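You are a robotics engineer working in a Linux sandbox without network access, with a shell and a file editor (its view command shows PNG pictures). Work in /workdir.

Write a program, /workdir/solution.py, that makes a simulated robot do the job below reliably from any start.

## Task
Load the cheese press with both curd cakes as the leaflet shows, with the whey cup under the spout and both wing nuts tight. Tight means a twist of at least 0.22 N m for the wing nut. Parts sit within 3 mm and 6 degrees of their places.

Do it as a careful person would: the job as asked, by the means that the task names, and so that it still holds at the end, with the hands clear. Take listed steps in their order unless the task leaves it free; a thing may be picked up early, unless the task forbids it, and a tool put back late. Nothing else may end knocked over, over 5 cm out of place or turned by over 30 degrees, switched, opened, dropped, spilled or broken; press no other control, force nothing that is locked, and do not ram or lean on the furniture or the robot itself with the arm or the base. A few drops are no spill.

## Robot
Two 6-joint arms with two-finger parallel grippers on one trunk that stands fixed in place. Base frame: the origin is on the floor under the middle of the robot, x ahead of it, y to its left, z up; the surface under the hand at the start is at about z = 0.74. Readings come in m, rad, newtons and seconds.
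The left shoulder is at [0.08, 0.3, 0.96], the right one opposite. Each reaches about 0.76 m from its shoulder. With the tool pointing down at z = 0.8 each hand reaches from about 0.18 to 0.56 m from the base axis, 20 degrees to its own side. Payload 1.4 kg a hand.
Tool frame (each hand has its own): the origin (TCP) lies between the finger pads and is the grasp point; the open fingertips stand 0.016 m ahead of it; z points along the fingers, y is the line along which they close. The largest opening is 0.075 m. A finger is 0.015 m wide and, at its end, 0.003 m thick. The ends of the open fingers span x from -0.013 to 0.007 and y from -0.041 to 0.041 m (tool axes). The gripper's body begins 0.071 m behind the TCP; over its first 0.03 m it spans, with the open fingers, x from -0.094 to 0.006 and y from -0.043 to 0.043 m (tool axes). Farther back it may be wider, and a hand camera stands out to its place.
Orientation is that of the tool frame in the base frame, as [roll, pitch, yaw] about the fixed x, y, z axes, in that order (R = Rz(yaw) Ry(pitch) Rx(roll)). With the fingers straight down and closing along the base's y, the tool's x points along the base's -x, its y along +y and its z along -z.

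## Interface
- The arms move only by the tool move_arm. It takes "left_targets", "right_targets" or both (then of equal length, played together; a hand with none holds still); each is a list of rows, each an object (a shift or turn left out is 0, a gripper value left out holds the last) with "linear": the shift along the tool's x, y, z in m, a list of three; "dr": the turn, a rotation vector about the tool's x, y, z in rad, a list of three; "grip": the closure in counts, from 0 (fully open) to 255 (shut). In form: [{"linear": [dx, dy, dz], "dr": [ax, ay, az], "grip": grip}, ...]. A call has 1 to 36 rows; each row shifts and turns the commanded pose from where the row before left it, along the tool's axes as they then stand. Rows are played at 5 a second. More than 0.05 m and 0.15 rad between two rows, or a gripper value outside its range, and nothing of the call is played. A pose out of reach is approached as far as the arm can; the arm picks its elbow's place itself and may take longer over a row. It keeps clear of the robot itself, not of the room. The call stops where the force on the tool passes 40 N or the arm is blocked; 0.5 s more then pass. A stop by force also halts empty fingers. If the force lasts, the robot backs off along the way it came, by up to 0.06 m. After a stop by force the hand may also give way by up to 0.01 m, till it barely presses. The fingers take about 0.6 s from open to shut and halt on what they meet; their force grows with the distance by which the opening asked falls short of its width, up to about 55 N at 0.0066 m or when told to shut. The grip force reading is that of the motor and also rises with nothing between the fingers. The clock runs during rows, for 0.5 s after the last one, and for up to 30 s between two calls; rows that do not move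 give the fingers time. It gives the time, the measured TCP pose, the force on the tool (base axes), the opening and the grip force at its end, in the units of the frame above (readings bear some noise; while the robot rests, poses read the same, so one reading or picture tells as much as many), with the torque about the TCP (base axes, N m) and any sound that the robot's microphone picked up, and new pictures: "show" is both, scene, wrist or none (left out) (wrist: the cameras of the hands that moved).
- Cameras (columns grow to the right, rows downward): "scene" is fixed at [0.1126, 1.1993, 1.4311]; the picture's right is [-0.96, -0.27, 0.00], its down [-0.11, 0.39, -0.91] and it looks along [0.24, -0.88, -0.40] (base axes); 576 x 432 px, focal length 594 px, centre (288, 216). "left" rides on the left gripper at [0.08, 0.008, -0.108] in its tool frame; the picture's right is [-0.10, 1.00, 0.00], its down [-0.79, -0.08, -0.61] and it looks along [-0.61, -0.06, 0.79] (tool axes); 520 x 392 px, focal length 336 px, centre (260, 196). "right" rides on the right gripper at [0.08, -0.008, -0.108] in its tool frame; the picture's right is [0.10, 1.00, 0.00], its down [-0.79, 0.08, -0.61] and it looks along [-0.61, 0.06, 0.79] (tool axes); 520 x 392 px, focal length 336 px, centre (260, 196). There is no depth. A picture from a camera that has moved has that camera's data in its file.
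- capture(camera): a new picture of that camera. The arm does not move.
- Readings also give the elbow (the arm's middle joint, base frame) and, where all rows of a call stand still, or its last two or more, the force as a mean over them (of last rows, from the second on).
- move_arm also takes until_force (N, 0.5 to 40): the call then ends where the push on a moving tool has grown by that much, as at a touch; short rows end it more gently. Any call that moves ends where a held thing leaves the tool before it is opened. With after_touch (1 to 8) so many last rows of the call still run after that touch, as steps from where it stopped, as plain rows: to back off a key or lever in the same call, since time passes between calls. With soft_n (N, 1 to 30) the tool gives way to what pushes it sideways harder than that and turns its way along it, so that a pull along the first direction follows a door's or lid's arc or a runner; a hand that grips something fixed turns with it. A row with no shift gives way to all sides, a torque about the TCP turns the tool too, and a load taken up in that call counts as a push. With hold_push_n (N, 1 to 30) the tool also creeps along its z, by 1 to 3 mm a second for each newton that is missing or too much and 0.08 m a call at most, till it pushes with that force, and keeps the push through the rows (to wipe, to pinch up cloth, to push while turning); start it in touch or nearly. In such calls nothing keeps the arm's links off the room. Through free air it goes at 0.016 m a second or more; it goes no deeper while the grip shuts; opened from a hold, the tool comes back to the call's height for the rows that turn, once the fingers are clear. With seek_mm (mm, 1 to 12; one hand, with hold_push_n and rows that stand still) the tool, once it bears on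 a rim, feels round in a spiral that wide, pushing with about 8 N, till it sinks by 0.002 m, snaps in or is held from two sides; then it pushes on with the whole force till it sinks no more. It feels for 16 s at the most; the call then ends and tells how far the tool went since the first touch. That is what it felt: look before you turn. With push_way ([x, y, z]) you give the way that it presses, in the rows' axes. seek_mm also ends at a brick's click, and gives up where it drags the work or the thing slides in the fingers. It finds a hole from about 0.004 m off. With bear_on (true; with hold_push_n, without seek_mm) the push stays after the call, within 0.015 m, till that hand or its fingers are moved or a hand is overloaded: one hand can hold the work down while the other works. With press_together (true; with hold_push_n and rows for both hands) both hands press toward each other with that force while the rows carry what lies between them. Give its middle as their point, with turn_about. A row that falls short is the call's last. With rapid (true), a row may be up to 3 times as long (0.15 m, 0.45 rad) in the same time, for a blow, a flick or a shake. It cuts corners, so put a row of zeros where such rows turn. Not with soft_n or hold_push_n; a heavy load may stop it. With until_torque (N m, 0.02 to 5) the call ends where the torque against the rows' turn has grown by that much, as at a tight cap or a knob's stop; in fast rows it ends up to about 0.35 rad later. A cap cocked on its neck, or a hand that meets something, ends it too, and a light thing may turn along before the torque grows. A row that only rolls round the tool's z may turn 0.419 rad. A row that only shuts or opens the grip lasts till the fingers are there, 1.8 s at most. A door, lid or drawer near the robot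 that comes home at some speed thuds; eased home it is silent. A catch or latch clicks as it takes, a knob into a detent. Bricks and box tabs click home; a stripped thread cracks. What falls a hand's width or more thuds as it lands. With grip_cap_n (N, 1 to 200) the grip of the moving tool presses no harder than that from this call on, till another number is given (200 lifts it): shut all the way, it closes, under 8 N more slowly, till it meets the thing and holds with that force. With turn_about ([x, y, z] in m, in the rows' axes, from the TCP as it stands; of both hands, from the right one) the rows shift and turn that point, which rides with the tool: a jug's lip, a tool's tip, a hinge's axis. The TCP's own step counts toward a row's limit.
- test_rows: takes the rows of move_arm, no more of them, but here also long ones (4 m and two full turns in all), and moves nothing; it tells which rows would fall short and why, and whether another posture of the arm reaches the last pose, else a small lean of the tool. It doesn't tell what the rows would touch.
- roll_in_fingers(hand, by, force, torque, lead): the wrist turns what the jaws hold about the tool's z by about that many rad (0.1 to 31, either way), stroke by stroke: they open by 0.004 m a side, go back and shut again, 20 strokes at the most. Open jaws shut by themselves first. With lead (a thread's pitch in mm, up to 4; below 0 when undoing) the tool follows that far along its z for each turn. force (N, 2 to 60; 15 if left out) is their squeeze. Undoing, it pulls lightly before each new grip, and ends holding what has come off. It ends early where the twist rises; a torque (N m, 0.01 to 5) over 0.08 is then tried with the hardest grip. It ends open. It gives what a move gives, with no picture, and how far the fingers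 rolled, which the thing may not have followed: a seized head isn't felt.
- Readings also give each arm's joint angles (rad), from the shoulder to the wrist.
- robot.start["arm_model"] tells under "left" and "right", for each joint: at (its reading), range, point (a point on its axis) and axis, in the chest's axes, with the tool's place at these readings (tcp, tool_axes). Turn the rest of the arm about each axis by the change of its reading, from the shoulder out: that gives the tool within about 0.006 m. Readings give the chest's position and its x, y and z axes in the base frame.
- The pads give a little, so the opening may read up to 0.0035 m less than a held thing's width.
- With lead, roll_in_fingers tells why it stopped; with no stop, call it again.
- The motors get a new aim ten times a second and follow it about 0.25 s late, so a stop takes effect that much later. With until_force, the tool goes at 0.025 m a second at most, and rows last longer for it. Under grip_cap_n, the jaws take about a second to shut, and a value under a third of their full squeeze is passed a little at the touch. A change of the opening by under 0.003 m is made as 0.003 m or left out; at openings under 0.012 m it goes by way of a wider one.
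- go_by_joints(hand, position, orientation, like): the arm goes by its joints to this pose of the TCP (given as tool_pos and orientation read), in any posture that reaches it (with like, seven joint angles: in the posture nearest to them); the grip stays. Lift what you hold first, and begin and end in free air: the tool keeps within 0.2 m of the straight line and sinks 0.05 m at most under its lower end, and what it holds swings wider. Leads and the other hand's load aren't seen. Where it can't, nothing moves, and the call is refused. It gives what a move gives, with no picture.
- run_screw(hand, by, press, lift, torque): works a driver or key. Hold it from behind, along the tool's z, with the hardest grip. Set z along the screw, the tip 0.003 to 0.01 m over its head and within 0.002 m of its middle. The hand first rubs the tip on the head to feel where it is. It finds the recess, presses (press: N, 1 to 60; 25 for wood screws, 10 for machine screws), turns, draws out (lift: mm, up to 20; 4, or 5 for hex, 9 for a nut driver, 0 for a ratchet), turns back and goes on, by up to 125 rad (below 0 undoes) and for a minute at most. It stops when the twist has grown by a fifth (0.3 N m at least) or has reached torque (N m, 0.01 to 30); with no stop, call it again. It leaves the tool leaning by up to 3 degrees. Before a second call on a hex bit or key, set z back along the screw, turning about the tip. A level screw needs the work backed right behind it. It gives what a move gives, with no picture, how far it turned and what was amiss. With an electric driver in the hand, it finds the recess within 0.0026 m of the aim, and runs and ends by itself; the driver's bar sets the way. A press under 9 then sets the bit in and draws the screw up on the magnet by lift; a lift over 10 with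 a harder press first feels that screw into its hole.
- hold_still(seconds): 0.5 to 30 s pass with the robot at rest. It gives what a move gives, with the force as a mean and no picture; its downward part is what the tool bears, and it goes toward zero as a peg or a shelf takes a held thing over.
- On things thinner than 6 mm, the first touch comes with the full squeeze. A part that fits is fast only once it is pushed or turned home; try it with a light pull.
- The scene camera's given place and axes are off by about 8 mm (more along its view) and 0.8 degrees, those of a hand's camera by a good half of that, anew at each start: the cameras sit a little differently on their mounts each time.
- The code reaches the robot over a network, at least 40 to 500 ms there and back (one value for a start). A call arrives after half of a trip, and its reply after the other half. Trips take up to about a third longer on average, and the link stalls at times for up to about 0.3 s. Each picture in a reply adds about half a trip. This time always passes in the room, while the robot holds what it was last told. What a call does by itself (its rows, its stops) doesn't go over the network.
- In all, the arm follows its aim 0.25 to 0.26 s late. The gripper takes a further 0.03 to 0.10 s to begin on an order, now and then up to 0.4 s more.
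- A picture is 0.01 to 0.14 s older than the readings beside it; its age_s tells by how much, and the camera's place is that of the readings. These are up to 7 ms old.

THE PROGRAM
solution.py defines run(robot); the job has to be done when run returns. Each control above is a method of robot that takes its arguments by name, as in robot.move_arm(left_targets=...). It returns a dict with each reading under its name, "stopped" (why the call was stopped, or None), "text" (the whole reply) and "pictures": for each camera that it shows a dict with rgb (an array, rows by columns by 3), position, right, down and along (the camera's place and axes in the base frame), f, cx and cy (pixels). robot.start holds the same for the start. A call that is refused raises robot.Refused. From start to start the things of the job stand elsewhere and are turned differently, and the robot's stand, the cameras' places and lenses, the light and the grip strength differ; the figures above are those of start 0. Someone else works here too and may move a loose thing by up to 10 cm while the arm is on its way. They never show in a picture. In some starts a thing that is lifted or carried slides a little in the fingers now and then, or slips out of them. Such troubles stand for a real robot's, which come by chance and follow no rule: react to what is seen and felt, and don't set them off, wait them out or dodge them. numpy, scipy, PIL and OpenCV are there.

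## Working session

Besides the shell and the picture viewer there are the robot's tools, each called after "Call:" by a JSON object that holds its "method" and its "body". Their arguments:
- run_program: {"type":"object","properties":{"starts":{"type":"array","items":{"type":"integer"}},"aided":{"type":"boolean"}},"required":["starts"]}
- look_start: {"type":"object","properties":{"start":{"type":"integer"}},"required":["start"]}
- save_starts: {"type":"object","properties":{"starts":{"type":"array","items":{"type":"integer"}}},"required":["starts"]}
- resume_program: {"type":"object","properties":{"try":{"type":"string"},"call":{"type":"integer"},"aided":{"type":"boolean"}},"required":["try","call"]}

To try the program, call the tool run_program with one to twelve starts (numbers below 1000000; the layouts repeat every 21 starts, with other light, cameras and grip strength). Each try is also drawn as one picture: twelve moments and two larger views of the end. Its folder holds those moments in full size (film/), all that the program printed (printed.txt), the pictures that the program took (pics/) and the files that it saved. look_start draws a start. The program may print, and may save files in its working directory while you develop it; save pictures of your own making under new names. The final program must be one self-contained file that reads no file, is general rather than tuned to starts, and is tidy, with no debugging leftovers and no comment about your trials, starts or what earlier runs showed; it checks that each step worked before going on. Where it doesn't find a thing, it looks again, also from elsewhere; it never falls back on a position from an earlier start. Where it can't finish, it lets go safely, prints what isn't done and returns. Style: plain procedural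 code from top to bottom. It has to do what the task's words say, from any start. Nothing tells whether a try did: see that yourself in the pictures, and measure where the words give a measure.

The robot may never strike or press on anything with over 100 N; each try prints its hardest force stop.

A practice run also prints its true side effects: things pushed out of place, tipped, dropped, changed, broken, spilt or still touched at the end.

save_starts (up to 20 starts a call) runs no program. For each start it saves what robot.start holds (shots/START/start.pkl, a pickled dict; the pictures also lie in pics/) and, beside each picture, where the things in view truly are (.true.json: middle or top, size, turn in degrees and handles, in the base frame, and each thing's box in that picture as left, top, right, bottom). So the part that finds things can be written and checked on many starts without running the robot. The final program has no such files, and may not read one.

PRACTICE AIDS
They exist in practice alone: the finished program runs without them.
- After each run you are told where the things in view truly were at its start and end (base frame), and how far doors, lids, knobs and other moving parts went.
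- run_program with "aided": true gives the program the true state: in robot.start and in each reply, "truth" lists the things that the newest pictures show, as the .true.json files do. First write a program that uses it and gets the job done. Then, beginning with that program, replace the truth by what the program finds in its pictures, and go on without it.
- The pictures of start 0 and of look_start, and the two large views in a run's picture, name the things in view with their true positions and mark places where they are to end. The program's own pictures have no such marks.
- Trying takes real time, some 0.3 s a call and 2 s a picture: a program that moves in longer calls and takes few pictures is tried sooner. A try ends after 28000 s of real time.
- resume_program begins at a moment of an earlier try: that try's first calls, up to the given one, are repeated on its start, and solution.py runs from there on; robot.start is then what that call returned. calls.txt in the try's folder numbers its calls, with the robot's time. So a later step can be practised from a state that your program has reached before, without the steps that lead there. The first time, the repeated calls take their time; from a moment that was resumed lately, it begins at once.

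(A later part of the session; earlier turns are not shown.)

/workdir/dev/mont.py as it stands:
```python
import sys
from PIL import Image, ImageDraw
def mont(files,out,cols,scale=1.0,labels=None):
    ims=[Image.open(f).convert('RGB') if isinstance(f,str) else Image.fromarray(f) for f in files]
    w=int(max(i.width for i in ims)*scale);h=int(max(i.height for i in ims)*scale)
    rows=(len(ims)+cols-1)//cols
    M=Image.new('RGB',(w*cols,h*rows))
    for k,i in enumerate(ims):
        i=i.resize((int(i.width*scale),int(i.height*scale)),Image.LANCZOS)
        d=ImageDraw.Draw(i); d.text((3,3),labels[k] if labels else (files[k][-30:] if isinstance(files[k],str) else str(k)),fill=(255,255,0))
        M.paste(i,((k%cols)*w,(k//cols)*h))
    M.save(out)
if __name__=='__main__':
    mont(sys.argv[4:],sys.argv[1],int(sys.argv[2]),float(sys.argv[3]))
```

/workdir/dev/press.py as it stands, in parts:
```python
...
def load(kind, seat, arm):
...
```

```bash
cd /workdir/dev; cat src/80_handle.py src/84_bar.py src/90_job.py; cat steps.py dv.py
```

```text
# ---------------------------------------------------------------- taking and putting

LEVEL = (1, 1, 0.5, 0.025, 0.025, 0.002)
SQUARE = (1, 1, 0.5, 0.04, 0.04, 0.06)
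GRIPPED = np.array([0.0004, 0.001, 0.0004, 0.008, 0.02, 0.008])
RELEASED = np.array([0.0008, 0.0008, 0.0015, 0.02, 0.02, 0.01])


def sight(arm, thing, *heeded):
    look(arm, thing, *heeded)
    if not thing.share:
        raise Trouble(f'the {thing.kind} is not where it was')


def shut_on(arm, thing, way):
    if way.squeeze:
        set_grip(arm, way.width - 0.001, way.force)
    set_grip(arm, 0, way.force)
    if abs(arm.opening - way.width + max(way.squeeze, 0.001)) > 0.004:
        raise Trouble(f'the fingers missed the {thing.kind}')
    hand_over(thing, arm)
    refresh_drive(arm, slice(3, 4), 0)
    thing.pose = shifted(thing.pose, (0, -carry(thing.pose, way.point[None])[0, 1], 0))
    loosen(thing, GRIPPED, inv(thing.pose))
    if way.squeeze:
        thing.shape = squeezed(thing.shape, thing.pose[1, :3], arm.opening / way.width)


def rise(arm, by):
    """Lift straight up, also under a load that is heavier than thought."""
    goal = shifted(tool_of(arm), by * UP)
    for _ in range(4):
        follow(arm, straight(arm, goal), 0.012)
        if (goal - tool_of(arm))[2, 3] < 0.005:
            return
    raise Trouble(f'the {arm.name} arm does not come up')


def take(thing, plan):
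    arm, way = plan.arm, plan.way
    set_grip(arm, way.opening)
    grip = thing.pose @ plan.grip
    travel(arm, reachable(arm, [shifted(backed(grip, back), up * UP) for back in (0.10, 0.07, BACK) for up in (0.04, 0.02, 0)]))
    sight(arm, thing)
    travel(arm, backed(thing.pose @ plan.grip, BACK))
    sight(arm, thing)
    follow(arm, straight(arm, shifted(thing.pose @ plan.grip, 0.004 * UP)), 0.012)
    sight(arm, thing)
    settle(arm, thing.pose @ plan.grip @ frame(PAD), frame(PAD), 0.001, (1, 1, 1, 0.04, 0.04, 0.04), 5)
    shut_on(arm, thing, way)
    rise(arm, 0.025)
    sight(arm, thing)


def sinking(arm, thing):
    """How the thing moves for each metre that it sinks when the shoulder alone lowers the arm."""
    pose, rates = chain(arm, joints_of(arm))
    rate = rates[:3, 1] + np.cross(rates[3:, 1], place_of(thing)[:3, 3] - pose[:3, 3])
    return rate / -rate[2], np.eye(6)[1] / -rate[2]


def line_up(arm, thing, base, mouth, gap, within, weights, watcher=None):
    """Hold a thing just over the mouth of its seat."""
    for _ in range(5):
        if watcher:
            look(watcher, thing)
        sight(arm, thing, base)
        goal = shifted(mouth(), -gap * sinking(arm, thing)[0])
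        if settle(arm, goal, thing.pose, within, weights, 0) and norm((place_of(thing) - goal)[:2, 3]) < 1.3 * within:
            return
        settle(arm, goal, thing.pose, 0.8 * within, weights, 4)


def let_go(arm, thing, way):
    set_grip(arm, way.width + 0.010)
    hand_over(thing, None)
    loosen(thing, RELEASED)


def put(thing, plan, seat):
    """Lower a held thing into its seat, let go and draw back."""
    arm = plan.arm

    def at(height):
        base = seat.base.pose if seat.base else np.eye(4)
        point = carry(base @ seat.pose, height * UP[None])[0]
        return upright(*point, yaw_of(base @ seat.pose) + plan.turn)

    travel(arm, at(seat.mouth + 0.015) @ frame((-seat.front, 0, 0)) @ inv(thing.pose))
    if seat.front:
        sight(arm, thing, seat.base)
        settle(arm, at(seat.mouth + 0.015) @ frame((-seat.front, 0, 0)), thing.pose, 0.002, SQUARE, 3)
        follow(arm, straight(arm, at(seat.mouth + 0.012) @ inv(thing.pose)), 0.012)
    watcher = other_than(arm) if seat.watched else None
    if watcher:
        watch_rod(watcher, arm.side)
    for attempt in range(4):
        line_up(arm, thing, seat.base, lambda: at(seat.mouth), 0.0025, seat.within, SQUARE if thing.kind == 'pan' else LEVEL, watcher)
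        say('lined up', tell(thing))
        entered = joints_of(arm) + sinking(arm, thing)[1] * ((place_of(thing) - at(seat.mouth))[2, 3] + 0.002)
        depths = np.linspace(seat.mouth - 0.002, seat.until, int((seat.mouth - seat.until) / 0.012) + 2)[1:]
        path = through(arm, [at(depth) @ inv(thing.pose) for depth in depths], entered)
        follow(arm, [entered, *path], 0.004, free=False)
        look(arm)
        if (place_of(thing) - at(max(seat.until, 0)))[2, 3] < min(0.5 * (seat.mouth - max(seat.until, 0)), 0.006):
            break
        rise(arm, max((at(seat.mouth + 0.006) - place_of(thing))[2, 3], 0.008))
    else:
        raise Trouble(f'the {thing.kind} does not go into its seat')
    let_go(arm, thing, plan.way)
    thing.pose = shifted(thing.pose, (at(0) - thing.pose)[2, 3] * UP)
    follow(arm, straight(arm, backed(tool_of(arm), BACK)), 0.012)
    look(arm, thing, seat.base)
    if watcher:
        rest(watcher)


# ---------------------------------------------------------------- the bar

FLAT = hold((0.080, 0, 0.008), 0.016, 200, spare=0.026)
BAR_REST = 0.169
HANDED = np.array([0.001, 0.001, 0.001, 0.03, 0.03, 0.03])


def other_than(arm):
    return world.arms[arm is world.arms[0]]


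def rod_frame(side, height, yaw=0.0):
    return world.press.pose @ upright(0, side * ROD_Y, height, yaw)


def plan_bar(bar, giver):
    """One hand lifts the bar by its sides.  No arm reaches over the rods with that grip,
    so the other hand takes it over in the air, by its top and bottom."""
    taker = other_than(giver)
    side = taker.side
    grips = np.array([leaning(FLAT.point + (0.02 * skew, -0.003 * side, 0), side * (skew - np.pi / 2), np.pi / 2,
                              side * np.pi / 2) @ frame(-PAD) for skew in np.radians([-5, 5, 12])])
    seat = world.press.pose @ upright(0, 0, BAR_REST, side * np.pi / 2)
    seated = grip_costs(taker, bar, seat, FLAT, grips, 0.05, FLAT.width + 0.010)
    meetings = [upright(x, side * y, 1.0, side * yaw) for x in (0.36, 0.41) for y in (-0.13, -0.08) for yaw in (0.9, 1.2)]
    costs = np.array([seated + grip_costs(taker, bar, meeting, FLAT, grips, 0, FLAT.opening) for meeting in meetings])
    meeting, grip = np.unravel_index(costs.argmin(), costs.shape)
    plan = plan_move(giver, bar, bar.pose, meetings[meeting], 0, turns=(0, np.pi))
    plan.cost += costs.min()
    plan.flip = upright(0, 0, 0, plan.turn)
    plan.meeting, plan.second = meetings[meeting] @ plan.flip, plan.flip @ grips[grip]
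    return plan


def pass_bar(bar, plan):
    giver, taker = plan.arm, other_than(plan.arm)
    travel(giver, plan.meeting @ inv(bar.pose))
    sight(giver, bar)
    set_grip(taker, FLAT.opening)
    travel(taker, backed(place_of(bar) @ plan.second, 0.06))
    sight(taker, bar)
    settle(taker, backed(place_of(bar) @ plan.second, 0.04), np.eye(4), 0.002, SQUARE, 3)
    follow(taker, straight(taker, place_of(bar) @ plan.second), 0.012)
    sight(giver, bar)
    sight(taker, bar)
    settle(taker, place_of(bar) @ plan.second @ frame(PAD), frame(PAD), 0.0012, (1, 1, 1, 0.06, 0.06, 0.04), 5)
    shut_on(taker, bar, hold(carry(plan.flip, FLAT.point[None])[0], FLAT.width, FLAT.force))
    loosen(bar, HANDED, inv(bar.pose))
    set_grip(giver, OPEN)
    follow(giver, straight(giver, backed(tool_of(giver), BACK)), 0.012)
    sight(giver, bar)
    sight(taker, bar)


def watch_rod(arm, side):
    """Hold the camera near the top of a rod."""
    top = rod_frame(side, ROD_TOP)[:3, 3]
    travel(arm, reachable(arm, [leaning(top + (-away * np.cos(heading), -away * np.sin(heading), 0.05), heading, lean)
                                for heading in -arm.side * np.radians([70, 60, 50, 40]) for lean in (0.6, 0.75)
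                                for away in (0.06, 0.09, 0.12)]))


def thread_bar(bar, flip):
    """Slip the near hole over its rod with the far end a little raised, then the far one."""
    arm, press = bar.holder, world.press
    watcher, side = other_than(arm), arm.side
    near, far = flip @ frame((ROD_Y, 0, 0)), flip @ frame((-ROD_Y, 0, 0))

    def over(rod, height, slope):
        return rod_frame(rod, ROD_TOP + height, side * np.pi / 2) @ frame(turn=(0, slope, 0))

    def height_of(hole):
        return (inv(press.pose) @ place_of(bar) @ hole)[2, 3] - ROD_TOP

    def see():
        look(watcher, bar)
        look(arm, bar)

    rest(watcher)
    travel(arm, over(side, 0.018, 0.035) @ inv(bar.pose @ near))
    watch_rod(watcher, -side)
    for attempt in range(5):
        for _ in range(5):
            see()
            goal = shifted(over(side, 0, 0.035), -0.0025 * sinking(arm, bar)[0])
            if settle(arm, goal, bar.pose @ near, 0.0004, (1, 1, 0.4, 0.06, 0.015, 0.05), 0):
                break
            settle(arm, goal, bar.pose @ near, 0.0005, (1, 1, 0.4, 0.06, 0.015, 0.05), 4)
        follow(arm, [joints_of(arm) + sinking(arm, bar)[1] * (height_of(near) + 0.005)], 0.004, free=False)
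        see()
        say(' near', height_of(near), height_of(far))
        if height_of(near) < -0.0025:
            break
        rise(arm, 0.008)
    else:
        raise Trouble('the bar does not go over the first rod')
    for attempt in range(5):
        for _ in range(4):
            goal = over(-side, 0.002, 0.035)
            if settle(arm, goal, bar.pose @ far, 0.0005, (1, 0.3, 0.3, 0.05, 0.015, 0.15), 0):
                break
            settle(arm, goal, bar.pose @ far, 0.0005, (1, 0.3, 0.3, 0.05, 0.015, 0.15), 3, False)
            see()
        follow(arm, straight(arm, over(side, -0.007, -0.005) @ inv(bar.pose @ near)), 0.002, free=False)
        see()
        say(' far', height_of(near), height_of(far))
        if height_of(far) < -0.003:
            break
        follow(arm, straight(arm, over(side, -0.005, 0.04) @ inv(bar.pose @ near)), 0.004, free=False)
        see()
    else:
        raise Trouble('the bar does not go over the second rod')
    follow(arm, straight(arm, over(side, BAR_REST - ROD_TOP - 0.001, 0) @ inv(bar.pose @ near)), 0.004, free=False)
    see()
    say(' down', height_of(near), height_of(far))
    let_go(arm, bar, FLAT)
    follow(arm, straight(arm, backed(tool_of(arm), BACK)), 0.012, free=False)
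    see()


def load_bar():
    bar = world.bar = all_of('bar')[0]
    plan = plan_bar(bar, world.arms[1])
    say('plan', plan.cost, plan.meeting[:3, 3], yaw_of(plan.meeting))
    take(bar, plan)
    pass_bar(bar, plan)
    checkpoint('passed')
    thread_bar(bar, plan.flip)
    return bar


# ---------------------------------------------------------------- the job

def seat_in(base, place, mouth, until, within, front=0.0, turns=None, watched=False, yaw=0.0):
    """A seat by its pose on a base, the height of its mouth, and how far down the hand goes."""
    return Record(base=base, pose=upright(*place, yaw), mouth=mouth, until=until, within=within, front=front, turns=turns, watched=watched)


def load(kind, seat, arm):
    for attempt in range(4):
        rest(other_than(arm))
        goal = seat.base.pose @ seat.pose if seat.base else seat.pose
        plans = [(plan_move(arm, thing, thing.pose, shifted(goal, max(seat.until, 0) * UP), seat.mouth - max(seat.until, 0) + 0.015, turns=seat.turns), thing)
                 for thing in all_of(kind) if not thing.done]
        plan, thing = min(plans, key=lambda pair: pair[0].cost)
        say('plan', kind, plan.cost, plan.way.width, np.degrees([np.arccos(-plan.grip[2, 2]), plan.turn]))
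        if not np.isfinite(plan.cost):
            raise Trouble(f'no way to hold the {kind}')
        try:
            take(thing, plan)
            put(thing, plan, seat)
            thing.done = True
            return thing
        except Trouble as trouble:
            print(f'Trying again: {trouble}.')
            if arm.held and arm.opening > plan.way.width - 0.01:
                raise
            if arm.held:
                hand_over(thing, None)
            set_grip(arm, OPEN)
            rise(arm, 0.04)
            find_again(arm, thing)
    raise Trouble(f'the {kind} could not be put in')




def load_nut(arm):
    seat = seat_in(world.press, (0, arm.side * ROD_Y, THREAD_START), ROD_TOP - THREAD_START, -0.004, 0.0005, turns=ANY[::2], watched=True)
    if arm.side > 0:
        spot = np.array([0.33, 0, TABLE])
        nut = load('nut', seat_in(None, spot, 0.004, -0.002, 0.004, turns=(0, np.pi)), other_than(arm))
        nut.done = False
    return load('nut', seat, arm)
from dv import *
import glob
def tr(arm):
    t=[t for t in getattr(world,'truth',[]) if t['name']=='wing nut' and t['centre'][2]>.9 and (t['centre'][1]-world.press.pose[1,3])*arm.side>0]
    b=[t for t in getattr(world,'truth',[]) if t['name']=='pressure bar']
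    return ((t[0]['centre'][2],t[0]['yaw'],t[0]['tilt']) if t else None),((b[0]['centre'][2],b[0]['tilt']) if b else None),world.reading.get('sound')
P.tr=tr
def steps():
    press=lambda:world.things[0];L=lambda:world.arms[0];R=lambda:world.arms[1]
    mould=lambda s:min(all_of('mould'),key=lambda t:-s*t.pose[1,3])
    nuts=lambda:[min(all_of('nut'),key=lambda t:norm((t.pose-rod_frame(s,.19))[:3,3])) for s in SIDES]
    S=[('found',lambda:find_parts(survey())),
       ('cup',lambda:load('cup',seat_in(press(),(CUP_X,0,PLATE),.0065,-.004,.0006),L())),
       ('pan',lambda:load('pan',seat_in(press(),(0,0,BED),.008,-.004,.0007,.065),L()))]
    S+=[(f'mould{s}',lambda s=s:load('mould',seat_in(all_of('pan')[0],(0,s*MOULD_Y,.004),.004,-.004,.0006),L())) for s in(-1,1)]
    S+=[('restl',lambda:rest(L()))]
    S+=[(f'cake{s}',lambda s=s:load('cake',seat_in(mould(s),(0,0,.0035),.0665,.0405,.001),R())) for s in(1,-1)]
    S+=[(f'follower{s}',lambda s=s:load('follower',seat_in(mould(s),(0,0,.049),.021,.001,.0008),R())) for s in(1,-1)]
    S+=[('stack',lambda:rest(R()))]
    S+=[('bar',load_bar),('restb',lambda:(rest(R()),rest(L())))]
    S+=[('nutr',lambda:load_nut(R())),('nutl',lambda:load_nut(L())),('downl',lambda:screw(L(),nuts()[0],.0012)),('tightr',lambda:screw(R(),nuts()[1])),
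        ('tightl',lambda:screw(L(),nuts()[0])),('checkr',lambda:screw(R(),nuts()[1])),('end',lambda:(rest(R()),rest(L())))]
    return S
def go(robot,runs=None,more=(),until=None,then=None):
    """runs: folders whose checkpoint is matched to robot.start by the joint angles"""
    try:
        S=steps()+list(more)
        if robot.start['time']>0:
            key=lambda r:np.r_[r['left_joint angles'],r['right_joint angles']]
            c=[(np.abs(key(pickle.load(open(f,'rb'))['reading'])-key(robot.start)).max()+1e-4*abs(pickle.load(open(f,'rb'))['reading']['time']-robot.start['time']),f) for r in runs for f in glob.glob(f'/workdir/runs/{r}/ck_*.pkl')]
            d,f=min(c);restore(robot,f);ck=f.split('ck_')[1][:-4];say('resumed',f,d)
            names=[n for n,f in S];S=S[names.index(then) if then else names.index(ck)+1:]
        else: begin(Logged(robot))
        trace()
        for n,f in S:
            t=f()
            if isinstance(t,Record): say('DONE',tell(t))
            checkpoint(n)
            if n==until: break
    except Exception as e:
        import traceback;tb=traceback.extract_tb(e.__traceback__);say('FAILED',repr(e),[f'{f.name}:{f.lineno}' for f in tb[1:]])
    finally:
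        world.robot.save()
# development helpers
import sys,pickle,time; sys.path.insert(0,'/workdir/dev')
import press as P
from press import *
from mont import mont
np.set_printoptions(precision=2,suppress=True,linewidth=170)
def init(start):
    world.__dict__.clear(); world.reading=start; world.cov=np.zeros((0,0)); world.things=[]
    world.arms=[make_arm('left',1),make_arm('right',-1)]; take_reading(start)
def dots(rgb,sets,s=2,box=None):
    im=cv2.resize(np.ascontiguousarray(np.clip(rgb,0,255).astype(np.uint8)),None,fx=s,fy=s,interpolation=cv2.INTER_CUBIC)
    for uv,col in sets:
        for u,v in uv:
            if abs(u)<2000 and abs(v)<2000: cv2.circle(im,(int(((u+.5)*s-.5)*16),int(((v+.5)*s-.5)*16)),14,col,-1,cv2.LINE_AA,4)
    return im if box is None else im[box[1]*s:box[3]*s,box[0]*s:box[2]*s]
def overlay_sets(view):
    sets=[]
    for t in world.things:
        seen=inv(camera_of(view))@place_of(t);p,w=visible_edges(view,t.shape,seen,blockers(view,t))
        sets.append((project(view,carry(seen,p)),(0,255,0) if t.holder else (255,0,0)))
    for sh,at in hand_parts(view.opening)[:2]:
        sets.append((project(view,carry(inv(mount_of(view.arm))@at,sh.points[::3])),(255,255,0)))
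    return sets
def overlay(view,s=2): return dots(view.image,overlay_sets(view),s)

# ---- logging robot
import os,json
class Logged:
    def __init__(s,robot,calls=0):
        s._r=robot;s.start=robot.start;s.Refused=robot.Refused;s.n=calls;s.log=[('start',{},s._slim(robot.start))];s.t0=time.time()
    def _slim(s,d):
        d=dict(d)
        if d.get('pictures'): d['pictures']={k:{**v,'rgb':np.asarray(v['rgb'],np.uint8)} for k,v in d['pictures'].items()}
        return d
    def __getattr__(s,name):
        f=getattr(s._r,name)
        def call(**kw):
            d=f(**kw);s.n+=1;s.log.append((name,kw,s._slim(d)))
            if d.get('truth'): world.truth=d['truth']
            return d
        return call
    def save(s,f='log.pkl'): pickle.dump(s.log,open(f,'wb'))
class _L:
    def __init__(s,out): s.out=out
    def write(s,x):
        if s.out or 'runs/' not in os.getcwd(): sys.stdout.write(x)
        if 'runs/' in os.getcwd(): open('trace.txt','a').write(x)
    def flush(s): sys.stdout.flush()
LOG,BOTH=_L(0),_L(1)
def say(*a):
    r=getattr(world,'robot',None)
    print(f"[{getattr(r,'n',0)} t={world.reading.get('time',0):.0f} w={time.time()-getattr(r,'t0',time.time()):.0f}]",*a,flush=True,file=LOG if a and str(a[0]).startswith(' ') or a[0]=='CHECKPOINT' else BOTH)
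def checkpoint(name):
    pickle.dump(dict({k:v for k,v in world.__dict__.items() if k!='robot'},calls=world.robot.n),open(f'ck_{name}.pkl','wb'));say('CHECKPOINT',name)
def restore(robot,f):
    d=pickle.load(open(f,'rb'));world.__dict__.clear();world.__dict__.update(d);world.robot=Logged(robot,d['calls'])
    world.press=world.things[0];world.bar=all_of('bar')[0]
    for a in world.arms: a.astray=getattr(a,'astray',0)
    for t in world.things: t.shape=Record(**{**vars(SHAPES[t.kind]),'squeeze':getattr(t.shape,'squeeze',np.eye(3))})
def savepic(im,name):
    os.makedirs('ov',exist_ok=True);cv2.imwrite(f'ov/{world.robot.n:04d}_{name}.jpg',im[...,::-1],[1,90])

NAMES={'whey pan':'pan','cheese mould':'mould','curd cake':'cake','wooden follower':'follower','pressure bar':'bar','whey cup':'cup','wing nut':'nut','curd board':'board'}
def true_pose(t):
    k=NAMES[t['name']];yaw=np.radians(t['yaw']+90*(k=='pan'));p=upright(*t['centre'][:2],t['foot_top_z'][0],yaw)
    return k,(p@frame((0.0155,0,0)) if k=='pan' else p)
def nearest_truth(thing):
    c=[true_pose(t)+(t,) for t in getattr(world,'truth',[]) if NAMES.get(t['name'])==thing.kind]
    return min(c,key=lambda x:norm(x[1][:3,3]-place_of(thing)[:3,3]))[2] if c else None
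def tell(thing):
    t=nearest_truth(thing);p=place_of(thing);c=carry(p,((thing.shape.low+thing.shape.high)/2)[None])[0]
    return f"{thing.kind} est {(c*1e3).round(1)} yaw {np.degrees(yaw_of(p)):.1f} tilt {np.degrees(tilt_of(p)):.1f}"+(f" | true {np.array(t['centre'])*1e3} yaw {t['yaw']} tilt {t['tilt']}" if t else '')
def trace(pics=True):
    l0,s0,g0,lo0=P.look,P.settle,P.set_grip,P.loosen
    def look(arm,*h):
        v=l0(arm,*h);say(' look',arm.name[0],' '.join(f'{t.kind[:3]}{t.share:.2f}' for t in world.things if t.share is not None),*[tell(a.held) for a in world.arms if a.held])
        if pics: savepic(overlay(v),arm.name[0])
        return v
    def settle(arm,goal,point,*a,**k):
        n=world.robot.n;r=s0(arm,goal,point,*a,**k);now=tool_of(arm)@point
        say(' settle',r,world.robot.n-n,'calls',((now-goal)[:3,3]*1e3).round(1),(turn_of(now@inv(goal))*1e3).round());return r
    def set_grip(arm,*a,**k):
        g0(arm,*a,**k);say(' grip',a,'->',arm.opening,world.reading[arm.name+'_grasp_force'])
    def loosen(thing,spread,*a):
        if spread is P.SLIPPED or spread is P.NUDGED: say(' LOOSEN',thing.kind)
        lo0(thing,spread,*a)
    se0=P.search
    def search(views,kind,*a,**k):
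        r=se0(views,kind,*a,**k);say(' search',kind,[(round(float(p.share),2),round(float(p.score),2),(p.pose[:2,3]*1e3).round().astype(int).tolist()) for p in r[:4]]);return r
    P.search=search
    P.look,P.settle,P.set_grip,P.loosen=look,settle,set_grip,loosen
def aims_of(log,name):
    """commanded joints after each call, by integrating the rows from the start pose"""
    init(log[0][2]);arm=world.arms[name=='right'];arm.stand=np.eye(4);pose=chain(arm,arm.q)[0];q=arm.q;out=[q]
    for m,kw,r in log[1:]:
        for row in kw.get(name+'_targets',[]):
            pose=pose@frame(row.get('linear',(0,0,0)),row.get('dr',(0,0,0)));q=solve_joints(arm,pose,q)[0][0]
        if r.get('stopped'): q=np.array(r[name+'_joint angles'])[JOINTS];pose=chain(arm,q)[0]
        out.append(q)
    return arm,out

P.say,P.checkpoint,P.tell,P.savepic,P.overlay=say,checkpoint,tell,savepic,overlay
```

```bash
cd /workdir; ls runs/026_start3 runs/028_start3 | head -50; cat solution.py; cut -c1-200 runs/028_start3/trace.txt | head -70
```

```text
runs/026_start3:
calls.txt
ck_checkr.pkl
ck_downl.pkl
ck_end.pkl
ck_tightl.pkl
ck_tightr.pkl
film
film.png
log.pkl
ov
pics
printed.txt
solution.py
trace.txt

runs/028_start3:
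calls.txt
film
film.png
log.pkl
ov
pics
printed.txt
solution.py
trace.txt
import sys; sys.path.insert(0,'/workdir/dev')
from steps import *
def tw(arm,nut):
    lever=tool_of(arm)[:3,3]-nut.pose[:3,3];r=world.reading;return round((r[arm.name+'_wrist_torque']+np.cross(lever,r[arm.name+'_contact_force']))[2],2)
def st(arm,nut):
    mid=bearing(arm,nut.pose[:3,3]);h=min(mid+SWING,mid-SWING+(yaw_of(nut.pose)-.3-mid+SWING)%np.pi)
    swing(arm,nut,h,TURNING,.005);set_grip(arm,0,40);say('shut',arm.name,np.degrees(h),arm.opening,tw(arm,nut),tr(arm))
    while h>mid-SWING:
        q0,q1=through(arm,[around_nut(nut,a,TURNING,.005) for a in(h,h-.1)]);h-=.1
        a=led(arm,q1-joint_errors(arm,q1),np.sign(q1-q0));play(arm,[a]);t1=tw(arm,nut);o=arm.opening
        take_reading(world.robot.hold_still(seconds=1.5))
        say('h',round(np.degrees(h)),round(np.degrees(heading_of(arm)),1),t1,tw(arm,nut),o,arm.opening,world.reading[arm.name+'_contact_force'],tr(arm)[:2])
        if t1>1.0: break
    set_grip(arm,.06);swing(arm,nut,mid,LOOKING,.007);return True
def over():
    P.stroke=st
    P.screw(world.arms[0],max(all_of('nut'),key=lambda t:t.pose[1,3]))
    P.screw(world.arms[1],min(all_of('nut'),key=lambda t:t.pose[1,3]))
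def run(robot): go(robot,['026_start3'],[('over',over)],then='over')
[716 t=1531 w=0] resumed /workdir/runs/026_start3/ck_end.pkl 0.0
[717 t=1532 w=1]  grip (0.06,) -> 0.0602 0.0
[719 t=1536 w=4]  look l pre0.93 mou0.79 mou0.91 fol0.89 fol0.00 bar0.79 nut0.83 nut0.90
[721 t=1539 w=8]  turns [0.89 0.88 0.78 0.76] [ 0.  -7.5  7.5 82.5]
[723 t=1548 w=17] shut left 44.53157827722614 0.0155 -0.05 ((0.936, 59.0, 0), (0.917, 0), None)
[725 t=1551 w=23] h 39 38.7 0.09 0.1 0.0155 0.0154 [1.9, -4.1, -0.6] ((0.936, 55.0, 0), (0.917, 0))
[727 t=1554 w=29] h 33 33.1 0.08 0.07 0.0155 0.0155 [1.3, -4.0, -0.8] ((0.936, 49.0, 0), (0.917, 0))
[729 t=1556 w=35] h 27 27.6 0.14 0.04 0.0154 0.0154 [2.2, -2.2, -1.4] ((0.936, 44.0, 0), (0.917, 0))
[731 t=1559 w=42] h 22 21.8 0.09 0.04 0.0154 0.0154 [2.1, -2.2, -1.2] ((0.936, 38.0, 0), (0.917, 0))
[733 t=1562 w=48] h 16 15.9 0.09 0.1 0.0154 0.0154 [3.0, -2.1, -0.2] ((0.936, 32.0, 0), (0.917, 0))
[735 t=1565 w=55] h 10 10.8 0.69 0.47 0.0157 0.0157 [2.3, -3.5, -1.5] ((0.936, 28.0, 0), (0.917, 0))
[737 t=1568 w=64] h 4 5.4 0.76 0.61 0.0166 0.0165 [3.9, -3.9, -0.6] ((0.936, 26.0, 0), (0.917, 0))
[739 t=1571 w=71] h -1 0.1 1.02 0.67 0.0166 0.0166 [1.5, -4.1, -2.1] ((0.936, 21.0, 0), (0.917, 0))
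[744 t=1584 w=80]  grip (0.06,) -> 0.0603 0.0
[746 t=1587 w=83]  look r pre0.70 mou0.84 mou0.66 fol0.67 fol0.00 bar0.96 nut0.67 nut0.86
[748 t=1590 w=86]  turns [0.87 0.84 0.63 0.59] [  0.    7.5  -7.5 -15. ]
[750 t=1598 w=96] shut right 90.42604791661046 0.0325 0.66 ((0.936, -42.0, 0), (0.917, 0), None)
[751 t=1600 w=100] FAILED Trouble('the right arm stopped in row 1 (right hand): the held thing left the tool; the commanded pose is now the measured one') ['over:18', 'screw:1574', 'st:10', 'play:835'
```

```bash
cd /workdir; cut -c1-190 runs/027_start3/trace.txt | head -90
```

```text
[716 t=1531 w=0] resumed /workdir/runs/026_start3/ck_end.pkl 0.0
[717 t=1532 w=1]  grip (0.06,) -> 0.0602 0.0
[719 t=1536 w=4]  look l pre0.91 mou0.86 mou0.90 fol0.89 fol0.00 bar0.77 nut0.86 nut0.93
[721 t=1539 w=7]  LOOSEN bar
[721 t=1539 w=8]  turns [0.9  0.87 0.72 0.7 ] [ 0.  -7.5  7.5 15. ]
[723 t=1548 w=18]  grip (0, 15) -> 0.0264 10.3
[723 t=1548 w=18]  stroke left [30.53 64.91] 0.0264 ((0.936, 65.0, 0), (0.917, 0), None)
[727 t=1552 w=26]    twist 15 0.347 0.0256 13.6 ((0.936, 64.0, 0), (0.917, 0), None)
[728 t=1554 w=29]  grip (0, 19.5) -> 0.0251 15.6
[732 t=1558 w=37]    twist 19.5 0.485 0.0235 15.3 ((0.936, 62.0, 0), (0.917, 0), None)
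[733 t=1559 w=39]  grip (0, 25.35) -> 0.0223 21.4
[737 t=1563 w=48]    twist 25.35 0.677 0.0175 21.1 ((0.936, 53.0, 0), (0.917, 0), None)
[738 t=1565 w=51]  grip (0, 32.955000000000005) -> 0.0169 29.0
[739 t=1567 w=56]    5 5.4 0.04 [-1.5, 0.8, -0.6] 0.0157 ((0.936, 22.0, 0), (0.917, 0), None)
[740 t=1570 w=61]    -21 -20.5 0.06 [-3.1, 0.8, -0.2] 0.0156 ((0.936, -4.0, 0), (0.917, 0), None)
[741 t=1572 w=66]    -47 -46.9 0.06 [-1.5, 0.7, 1.1] 0.0156 ((0.936, -30.0, 0), (0.916, 0), None)
[742 t=1575 w=71]    -73 -72.9 0.08 [-0.3, 0.3, 0.8] 0.0156 ((0.936, -56.0, 0), (0.917, 0), None)
[743 t=1578 w=76]    -91 -90.6 1.1 [2.0, -2.3, 1.0] 0.0168 ((0.936, -69.0, 0), (0.916, 0), None)
[744 t=1579 w=77]  grip (0.06,) -> 0.0596 0.2
[746 t=1584 w=82]  turns [0.89 0.85 0.5  0.5 ] [ 0.   7.5 37.5 15. ]
[746 t=1584 w=82]  free nut est [532.2  98.7 936.4] yaw -67.8 tilt 0.0 | true [538. 100. 936.] yaw -69.0 tilt 0 0.0002 False
[748 t=1592 w=90]  grip (0, 15) -> 0.0398 13.1
[748 t=1592 w=90]  stroke left [ 44.53 -67.81] 0.0398 ((0.936, -69.0, 0), (0.917, 0), None)
[752 t=1596 w=98]    twist 15 0.139 0.0397 13.1 ((0.936, -69.0, 0), (0.917, 0), None)
[753 t=1598 w=103]  grip (0, 19.5) -> 0.0397 16.3
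[757 t=1602 w=110]    twist 19.5 0.186 0.0397 15.6 ((0.936, -69.0, 0), (0.917, 0), None)
[758 t=1603 w=112]  grip (0, 25.35) -> 0.0396 21.2
[762 t=1607 w=120]    twist 25.35 0.226 0.0396 21.8 ((0.936, -69.0, 0), (0.917, 0), None)
[763 t=1608 w=123]  grip (0, 32.955000000000005) -> 0.0395 31.9
[767 t=1612 w=130]    twist 32.955000000000005 0.383 0.0395 32.0 ((0.936, -69.0, 0), (0.917, 0), None)
[768 t=1614 w=132]  grip (0, 42.84150000000001) -> 0.0395 42.6
[772 t=1618 w=141]    twist 42.84150000000001 0.507 0.0394 42.6 ((0.936, -69.0, 0), (0.917, 0), None)
[773 t=1619 w=143]  grip (0, 55.693950000000015) -> 0.0394 54.0
[777 t=1623 w=151]    twist 55.693950000000015 0.599 0.0394 53.9 ((0.936, -69.0, 0), (0.917, 0), None)
[778 t=1625 w=153]  grip (0.06,) -> 0.0604 0.0
[780 t=1630 w=157]  turns [0.82 0.81 0.6  0.52] [15.   7.5 22.5 30. ]
[780 t=1630 w=158]  free nut est [532.2  98.8 936.5] yaw 112.2 tilt 0.0 | true [538. 100. 936.] yaw -69.0 tilt 0 0.0002 False
[782 t=1638 w=166]  grip (0, 15) -> 0.0397 13.0
[782 t=1638 w=166]  stroke left [ 44.53 112.21] 0.0397 ((0.936, -69.0, 0), (0.917, 0), None)
[786 t=1642 w=173]    twist 15 0.163 0.0397 13.3 ((0.936, -69.0, 0), (0.917, 0), None)
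[787 t=1643 w=175]  grip (0, 19.5) -> 0.0397 15.6
[791 t=1648 w=183]    twist 19.5 0.18 0.0397 15.2 ((0.936, -69.0, 0), (0.917, 0), None)
[792 t=1649 w=185]  grip (0, 25.35) -> 0.0396 21.2
[796 t=1653 w=192]    twist 25.35 0.242 0.0396 21.2 ((0.936, -69.0, 0), (0.917, 0), None)
[797 t=1654 w=195]  grip (0, 32.955000000000005) -> 0.0395 32.4
[801 t=1658 w=202]    twist 32.955000000000005 0.371 0.0395 31.6 ((0.936, -69.0, 0), (0.917, 0), None)
[802 t=1660 w=205]  grip (0, 42.84150000000001) -> 0.0394 43.3
[806 t=1664 w=213]    twist 42.84150000000001 0.528 0.0394 42.2 ((0.936, -69.0, 0), (0.917, 0), None)
[807 t=1665 w=216]  grip (0, 55.693950000000015) -> 0.0394 53.7
[811 t=1669 w=224]    twist 55.693950000000015 0.62 0.0394 53.9 ((0.936, -69.0, 0), (0.917, 0), None)
[812 t=1671 w=225]  grip (0.06,) -> 0.0604 0.0
[814 t=1675 w=231]  turns [0.91 0.88 0.59 0.55] [ 7.5 15.   0.  30. ]
[814 t=1675 w=231]  free nut est [532.3  98.9 936.4] yaw 112.0 tilt 0.0 | true [538. 100. 936.] yaw -69.0 tilt 0 0.0002 False
[815 t=1680 w=233] CHECKPOINT over
```

```bash
cd /workdir; python3 -c "
import pickle
log=pickle.load(open('runs/027_start3/log.pkl','rb'))
for m,kw,r in log[20:30]:
    if r.get('truth'):
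        for t in r['truth']: print(t)
        break
print(log[27][2]['text'][:1500])
"; tail -5 runs/027_start3/printed.txt | cut -c1-300; grep -n "stroke\|twist\|free" runs/026_start3/trace.txt | tail -60 | cut -c1-170
```

```text
{'name': 'whey pan', 'centre': [0.523, 0.0, 0.811], 'size': [0.166, 0.12, 0.018], 'yaw': -91.0, 'tilt': 0, 'foot_top_z': [0.802, 0.82]}
{'name': 'cheese mould', 'centre': [0.538, 0.041, 0.841], 'size': [0.059, 0.059, 0.07], 'yaw': -5.0, 'tilt': 0, 'foot_top_z': [0.806, 0.876]}
{'name': 'wooden follower', 'centre': [0.537, -0.039, 0.882], 'size': [0.052, 0.052, 0.054], 'yaw': -140.0, 'tilt': 0, 'foot_top_z': [0.855, 0.909]}
{'name': 'cheese mould', 'centre': [0.537, -0.04, 0.841], 'size': [0.059, 0.059, 0.07], 'yaw': -81.0, 'tilt': 0, 'foot_top_z': [0.806, 0.876]}
{'name': 'wooden follower', 'centre': [0.538, 0.041, 0.882], 'size': [0.052, 0.052, 0.054], 'yaw': -48.0, 'tilt': 0, 'foot_top_z': [0.855, 0.909]}
{'name': 'pressure bar', 'centre': [0.538, -0.001, 0.917], 'size': [0.24, 0.032, 0.016], 'yaw': 90.0, 'tilt': 0, 'foot_top_z': [0.908, 0.925]}
{'name': 'whey cup', 'centre': [0.447, 0.0, 0.772], 'size': [0.049, 0.049, 0.044], 'yaw': -66.0, 'tilt': 0, 'foot_top_z': [0.75, 0.794]}
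{'name': 'wing nut', 'centre': [0.538, 0.1, 0.936], 'size': [0.044, 0.018, 0.022], 'yaw': 55.0, 'tilt': 0, 'foot_top_z': [0.925, 0.947]}
{'name': 'wing nut', 'centre': [0.538, -0.1, 0.936], 'size': [0.044, 0.018, 0.022], 'yaw': -43.0, 'tilt': 0, 'foot_top_z': [0.924, 0.947]}
{'name': 'curd board', 'centre': [0.372, -0.222, 0.746], 'size': [0.17, 0.09, 0.012], 'yaw': -84.0, 'tilt': 0, 'foot_top_z': [0.74, 0.752]}
{'name': 'press leaflet', 'centre': [0.753, 0.007, 0.873], 'size': [0.42, 0.193, 0.265], 'yaw': -86.0, 'tilt': 0, 'foot_top_z': [0.74, 1.005]}
time: 1577.6
left_tool_pos: [0.5364, 0.0898, 0.9397]
left_orientation: [3.086, 1.344, 1.51]
left_contact_force: [2.0, -2.3, 1.0]
left_wrist_torque: [0.1, 0.19, 1.1]
left_grip_width: 0.0168
left_grasp_force: 32.9
left_joint angles: [0.12, 0.764, 0.0, 1.306, 0.604, 0.255, -1.103]
left_elbow: [0.261, 0.2751, 1.1499]
right_tool_pos: [0.3674, -0.3139, 0.9798]
right_orientation: [3.136, 0.304, 3.093]
right_contact_force: [0.2, 0.1, -0.1]
right_wrist_torque: [-0.03, 0.0, 0.0]
right_grip_width: 0.0603
right_grasp_force: 0.0
right_joint angles: [-0.049, 0.023, 0.0, 1.796, 1.021, 1.566, 0.002]
right_elbow: [0.0859, -0.3012, 1.224]
left joints allow a turn about the tool's z of: [0.873, -3.316]
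chest position: [-0.0001, -0.0001, 0.9601]
chest axes: [[1.0, 0.0, 0.0], [0.0, 1.0, 0.0001], [0.0, -0.0001, 1.0]]
[716 t=1531 w=0] resumed /workdir/runs/026_start3/ck_end.pkl 0.0
39:[487 t=920 w=121]  free nut est [531.9  98.8 941.4] yaw -73.8 tilt 0.0 | true [538. 100. 941.] yaw -75.0 tilt 0 0.0053 False
41:[489 t=930 w=129]  stroke left [ 44.52 -73.76] 0.0154 ((0.941, -120.0, 0), (0.917, 0), None)
45:[493 t=942 w=141]  free nut est [532.   98.8 940.7] yaw -74.2 tilt 0.0 | true [538. 100. 940.] yaw 105.0 tilt 0 0.0046 False
47:[495 t=952 w=148]  stroke left [ 44.52 -74.21] 0.0156 ((0.94, 60.0, 0), (0.917, 0), None)
51:[499 t=964 w=160]  free nut est [532.   98.8 940.2] yaw -74.4 tilt 0.0 | true [538. 100. 939.] yaw -75.0 tilt 0 0.0041 False
53:[501 t=975 w=167]  stroke left [ 44.53 -74.37] 0.015 ((0.939, -120.0, 0), (0.917, 0), None)
57:[505 t=988 w=179]  free nut est [532.   98.8 939.6] yaw -74.8 tilt 0.0 | true [538. 100. 939.] yaw 104.0 tilt 0 0.0034 False
59:[507 t=998 w=188]  stroke left [ 44.53 -74.77] 0.0153 ((0.939, 60.0, 0), (0.917, 0), None)
63:[511 t=1011 w=201]  free nut est [532.1  98.7 939. ] yaw -74.5 tilt 0.0 | true [538. 100. 938.] yaw -75.0 tilt 0 0.0029 False
65:[513 t=1020 w=208]  stroke left [ 44.52 -74.48] 0.0179 ((0.938, -114.0, 0), (0.917, 0), None)
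69:[517 t=1033 w=221]  free nut est [532.2  98.8 938.4] yaw -74.1 tilt 0.0 | true [538. 100. 938.] yaw 105.0 tilt 0 0.0023 False
71:[519 t=1043 w=230]  stroke left [ 44.53 -74.07] 0.0155 ((0.937, 60.0, 0), (0.917, 0), None)
75:[523 t=1056 w=244]  free nut est [532.2  98.8 938. ] yaw -73.9 tilt 0.0 | true [538. 100. 937.] yaw -75.0 tilt 0 0.0018 False
77:[525 t=1065 w=252]  stroke left [ 44.54 -73.9 ] 0.0153 ((0.937, -120.0, 0), (0.917, 0), None)
81:[529 t=1078 w=265]  free nut est [532.1  98.7 937.3] yaw -74.5 tilt 0.0 | true [538. 100. 936.] yaw 105.0 tilt 0 0.0011 False
88:[538 t=1103 w=285]  stroke right [ 85.47 -60.15] 0.0153 ((0.943, -79.0, 0), (0.917, 0), None)
92:[542 t=1116 w=297]  free nut est [ 532.5 -101.1  943.2] yaw -28.6 tilt 0.0 | true [ 538. -100.  942.] yaw 151.0 tilt 0 0.0068 False
94:[544 t=1126 w=304]  stroke right [ 90.44 -28.64] 0.0178 ((0.942, 112.0, 0), (0.917, 0), None)
98:[548 t=1138 w=316]  free nut est [ 532.4 -101.2  942.7] yaw -41.9 tilt 0.0 | true [ 538. -100.  942.] yaw -44.0 tilt 0 0.0063 False
100:[550 t=1149 w=323]  stroke right [ 90.43 -41.93] 0.0157 ((0.941, -74.0, 0), (0.917, 0), None)
104:[554 t=1161 w=337]  free nut est [ 532.4 -101.2  942.2] yaw -27.6 tilt 0.0 | true [ 538. -100.  941.] yaw 152.0 tilt 0 0.0058 False
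106:[556 t=1172 w=345]  stroke right [ 90.43 -27.62] 0.0157 ((0.941, 106.0, 0), (0.917, 0), None)
110:[560 t=1185 w=358]  free nut est [ 532.4 -101.2  941.6] yaw -27.5 tilt 0.0 | true [ 538. -100.  940.] yaw -28.0 tilt 0 0.0052 False
112:[562 t=1195 w=366]  stroke right [ 90.43 -27.46] 0.0157 ((0.94, -74.0, 0), (0.917, 0), None)
116:[566 t=1208 w=379]  free nut est [ 532.4 -101.1  941. ] yaw -27.4 tilt 0.0 | true [ 538. -100.  940.] yaw 152.0 tilt 0 0.0046 False
118:[568 t=1218 w=386]  stroke right [ 90.43 -27.41] 0.0155 ((0.94, 106.0, 0), (0.917, 0), None)
122:[572 t=1231 w=399]  free nut est [ 532.5 -101.2  940.3] yaw -27.4 tilt 0.0 | true [ 538. -100.  939.] yaw -29.0 tilt 0 0.0039 False
124:[574 t=1240 w=405]  stroke right [ 90.42 -27.41] 0.0209 ((0.939, -64.0, 0), (0.917, 0), None)
125:[578 t=1244 w=409]    twist 15 -0.003 0.0157 13.6 ((0.939, -74.0, 0), (0.917, 0), None)
130:[583 t=1258 w=422]  free nut est [ 532.5 -101.2  939.5] yaw -27.5 tilt 0.0 | true [ 538. -100.  938.] yaw 151.0 tilt 0 0.0031 False
132:[585 t=1267 w=428]  stroke right [ 90.43 -27.49] 0.0155 ((0.938, 108.0, 0), (0.917, 0), None)
136:[589 t=1280 w=439]  free nut est [ 532.6 -101.3  938.9] yaw -41.7 tilt 0.0 | true [ 538. -100.  938.] yaw -44.0 tilt 0 0.0025 False
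138:[591 t=1290 w=446]  stroke right [ 90.41 -41.73] 0.0158 ((0.938, -74.0, 0), (0.917, 0), None)
142:[595 t=1303 w=459]  free nut est [ 532.6 -101.2  938.5] yaw -27.4 tilt 0.0 | true [ 538. -100.  937.] yaw 152.0 tilt 0 0.0021 False
144:[597 t=1312 w=465]  stroke right [ 90.42 -27.43] 0.0237 ((0.937, 121.0, 0), (0.917, 0), None)
145:[601 t=1316 w=469]    twist 15 0.019 0.0151 13.1 ((0.937, 106.0, 0), (0.917, 0), None)
150:[606 t=1330 w=483]  free nut est [ 532.6 -101.2  938. ] yaw -28.9 tilt 0.0 | true [ 538. -100.  937.] yaw -30.0 tilt 0 0.0015 False
152:[608 t=1339 w=489]  stroke right [ 90.42 -28.91] 0.0172 ((0.936, -70.0, 0), (0.917, 0), None)
156:[612 t=1352 w=501]  free nut est [ 532.6 -101.2  937.3] yaw -27.4 tilt 0.0 | true [ 538. -100.  936.] yaw 151.0 tilt 0 0.0009 False
158:[614 t=1361 w=509]  stroke right [ 90.42 -27.38] 0.0156 ((0.936, 106.0, 0), (0.917, 0), None)
167:[623 t=1382 w=544]  free nut est [ 532.6 -101.1  936.7] yaw -25.4 tilt 0.0 | true [ 538. -100.  936.] yaw -27.0 tilt 0 0.0003 False
169:[625 t=1390 w=553]  stroke right [ 90.42 -25.45] 0.0388 ((0.936, -27.0, 0), (0.917, 0), None)
170:[629 t=1395 w=561]    twist 15 0.242 0.0388 12.1 ((0.936, -27.0, 0), (0.917, 0), None)
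172:[634 t=1400 w=571]    twist 19.5 0.274 0.0387 16.5 ((0.936, -27.0, 0), (0.917, 0), None)
174:[639 t=1406 w=583]    twist 25.35 0.252 0.0378 23.4 ((0.935, -29.0, 0), (0.917, 0), None)
176:[644 t=1411 w=595]    twist 32.955000000000005 0.357 0.0368 31.0 ((0.935, -32.0, 0), (0.917, 0), None)
178:[649 t=1417 w=606]    twist 42.84150000000001 0.579 0.0357 36.2 ((0.935, -35.0, 0), (0.917, 0), None)
181:[652 t=1423 w=612]  free nut est [ 532.6 -101.1  936.4] yaw 146.1 tilt 0.0 | true [ 538. -100.  936.] yaw -35.0 tilt 0 -0.0 True
188:[661 t=1446 w=631]  stroke left [ 44.52 -74.3 ] 0.038 ((0.936, 105.0, 0), (0.917, 0), None)
189:[665 t=1451 w=639]    twist 15 0.175 0.0379 10.4 ((0.936, 104.0, 0), (0.917, 0), None)
191:[670 t=1456 w=650]    twist 19.5 0.242 0.0374 15.8 ((0.936, 103.0, 0), (0.917, 0), None)
193:[675 t=1461 w=661]    twist 25.35 0.295 0.0364 22.6 ((0.936, 101.0, 0), (0.917, 0), None)
195:[680 t=1467 w=672]    twist 32.955000000000005 0.364 0.0349 28.4 ((0.936, 97.0, 0), (0.917, 0), None)
197:[685 t=1472 w=683]    twist 42.84150000000001 0.643 0.0167 38.4 ((0.936, 65.0, 0), (0.917, 0), None)
200:[688 t=1479 w=690]  free nut est [532.3  98.9 937.1] yaw 65.3 tilt 0.0 | true [538. 100. 936.] yaw 65.0 tilt 0 0.0009 True
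206:[697 t=1502 w=712]  stroke right [ 90.39 144.91] 0.0354 ((0.936, -36.0, 0), (0.917, 0), None)
207:[701 t=1506 w=722]    twist 15 0.227 0.0354 11.0 ((0.936, -36.0, 0), (0.917, 0), None)
209:[706 t=1512 w=735]    twist 19.5 0.361 0.0352 16.0 ((0.936, -36.0, 0), (0.917, 0), None)
211:[711 t=1518 w=751]    twist 25.35 0.404 0.0324 25.7 ((0.935, -42.0, 0), (0.917, 0), None)
215:[714 t=1524 w=758]  free nut est [ 532.8 -101.   936.4] yaw 137.7 tilt 0.0 | true [ 538. -100.  936.] yaw -43.0 tilt 0 0.0 True
```

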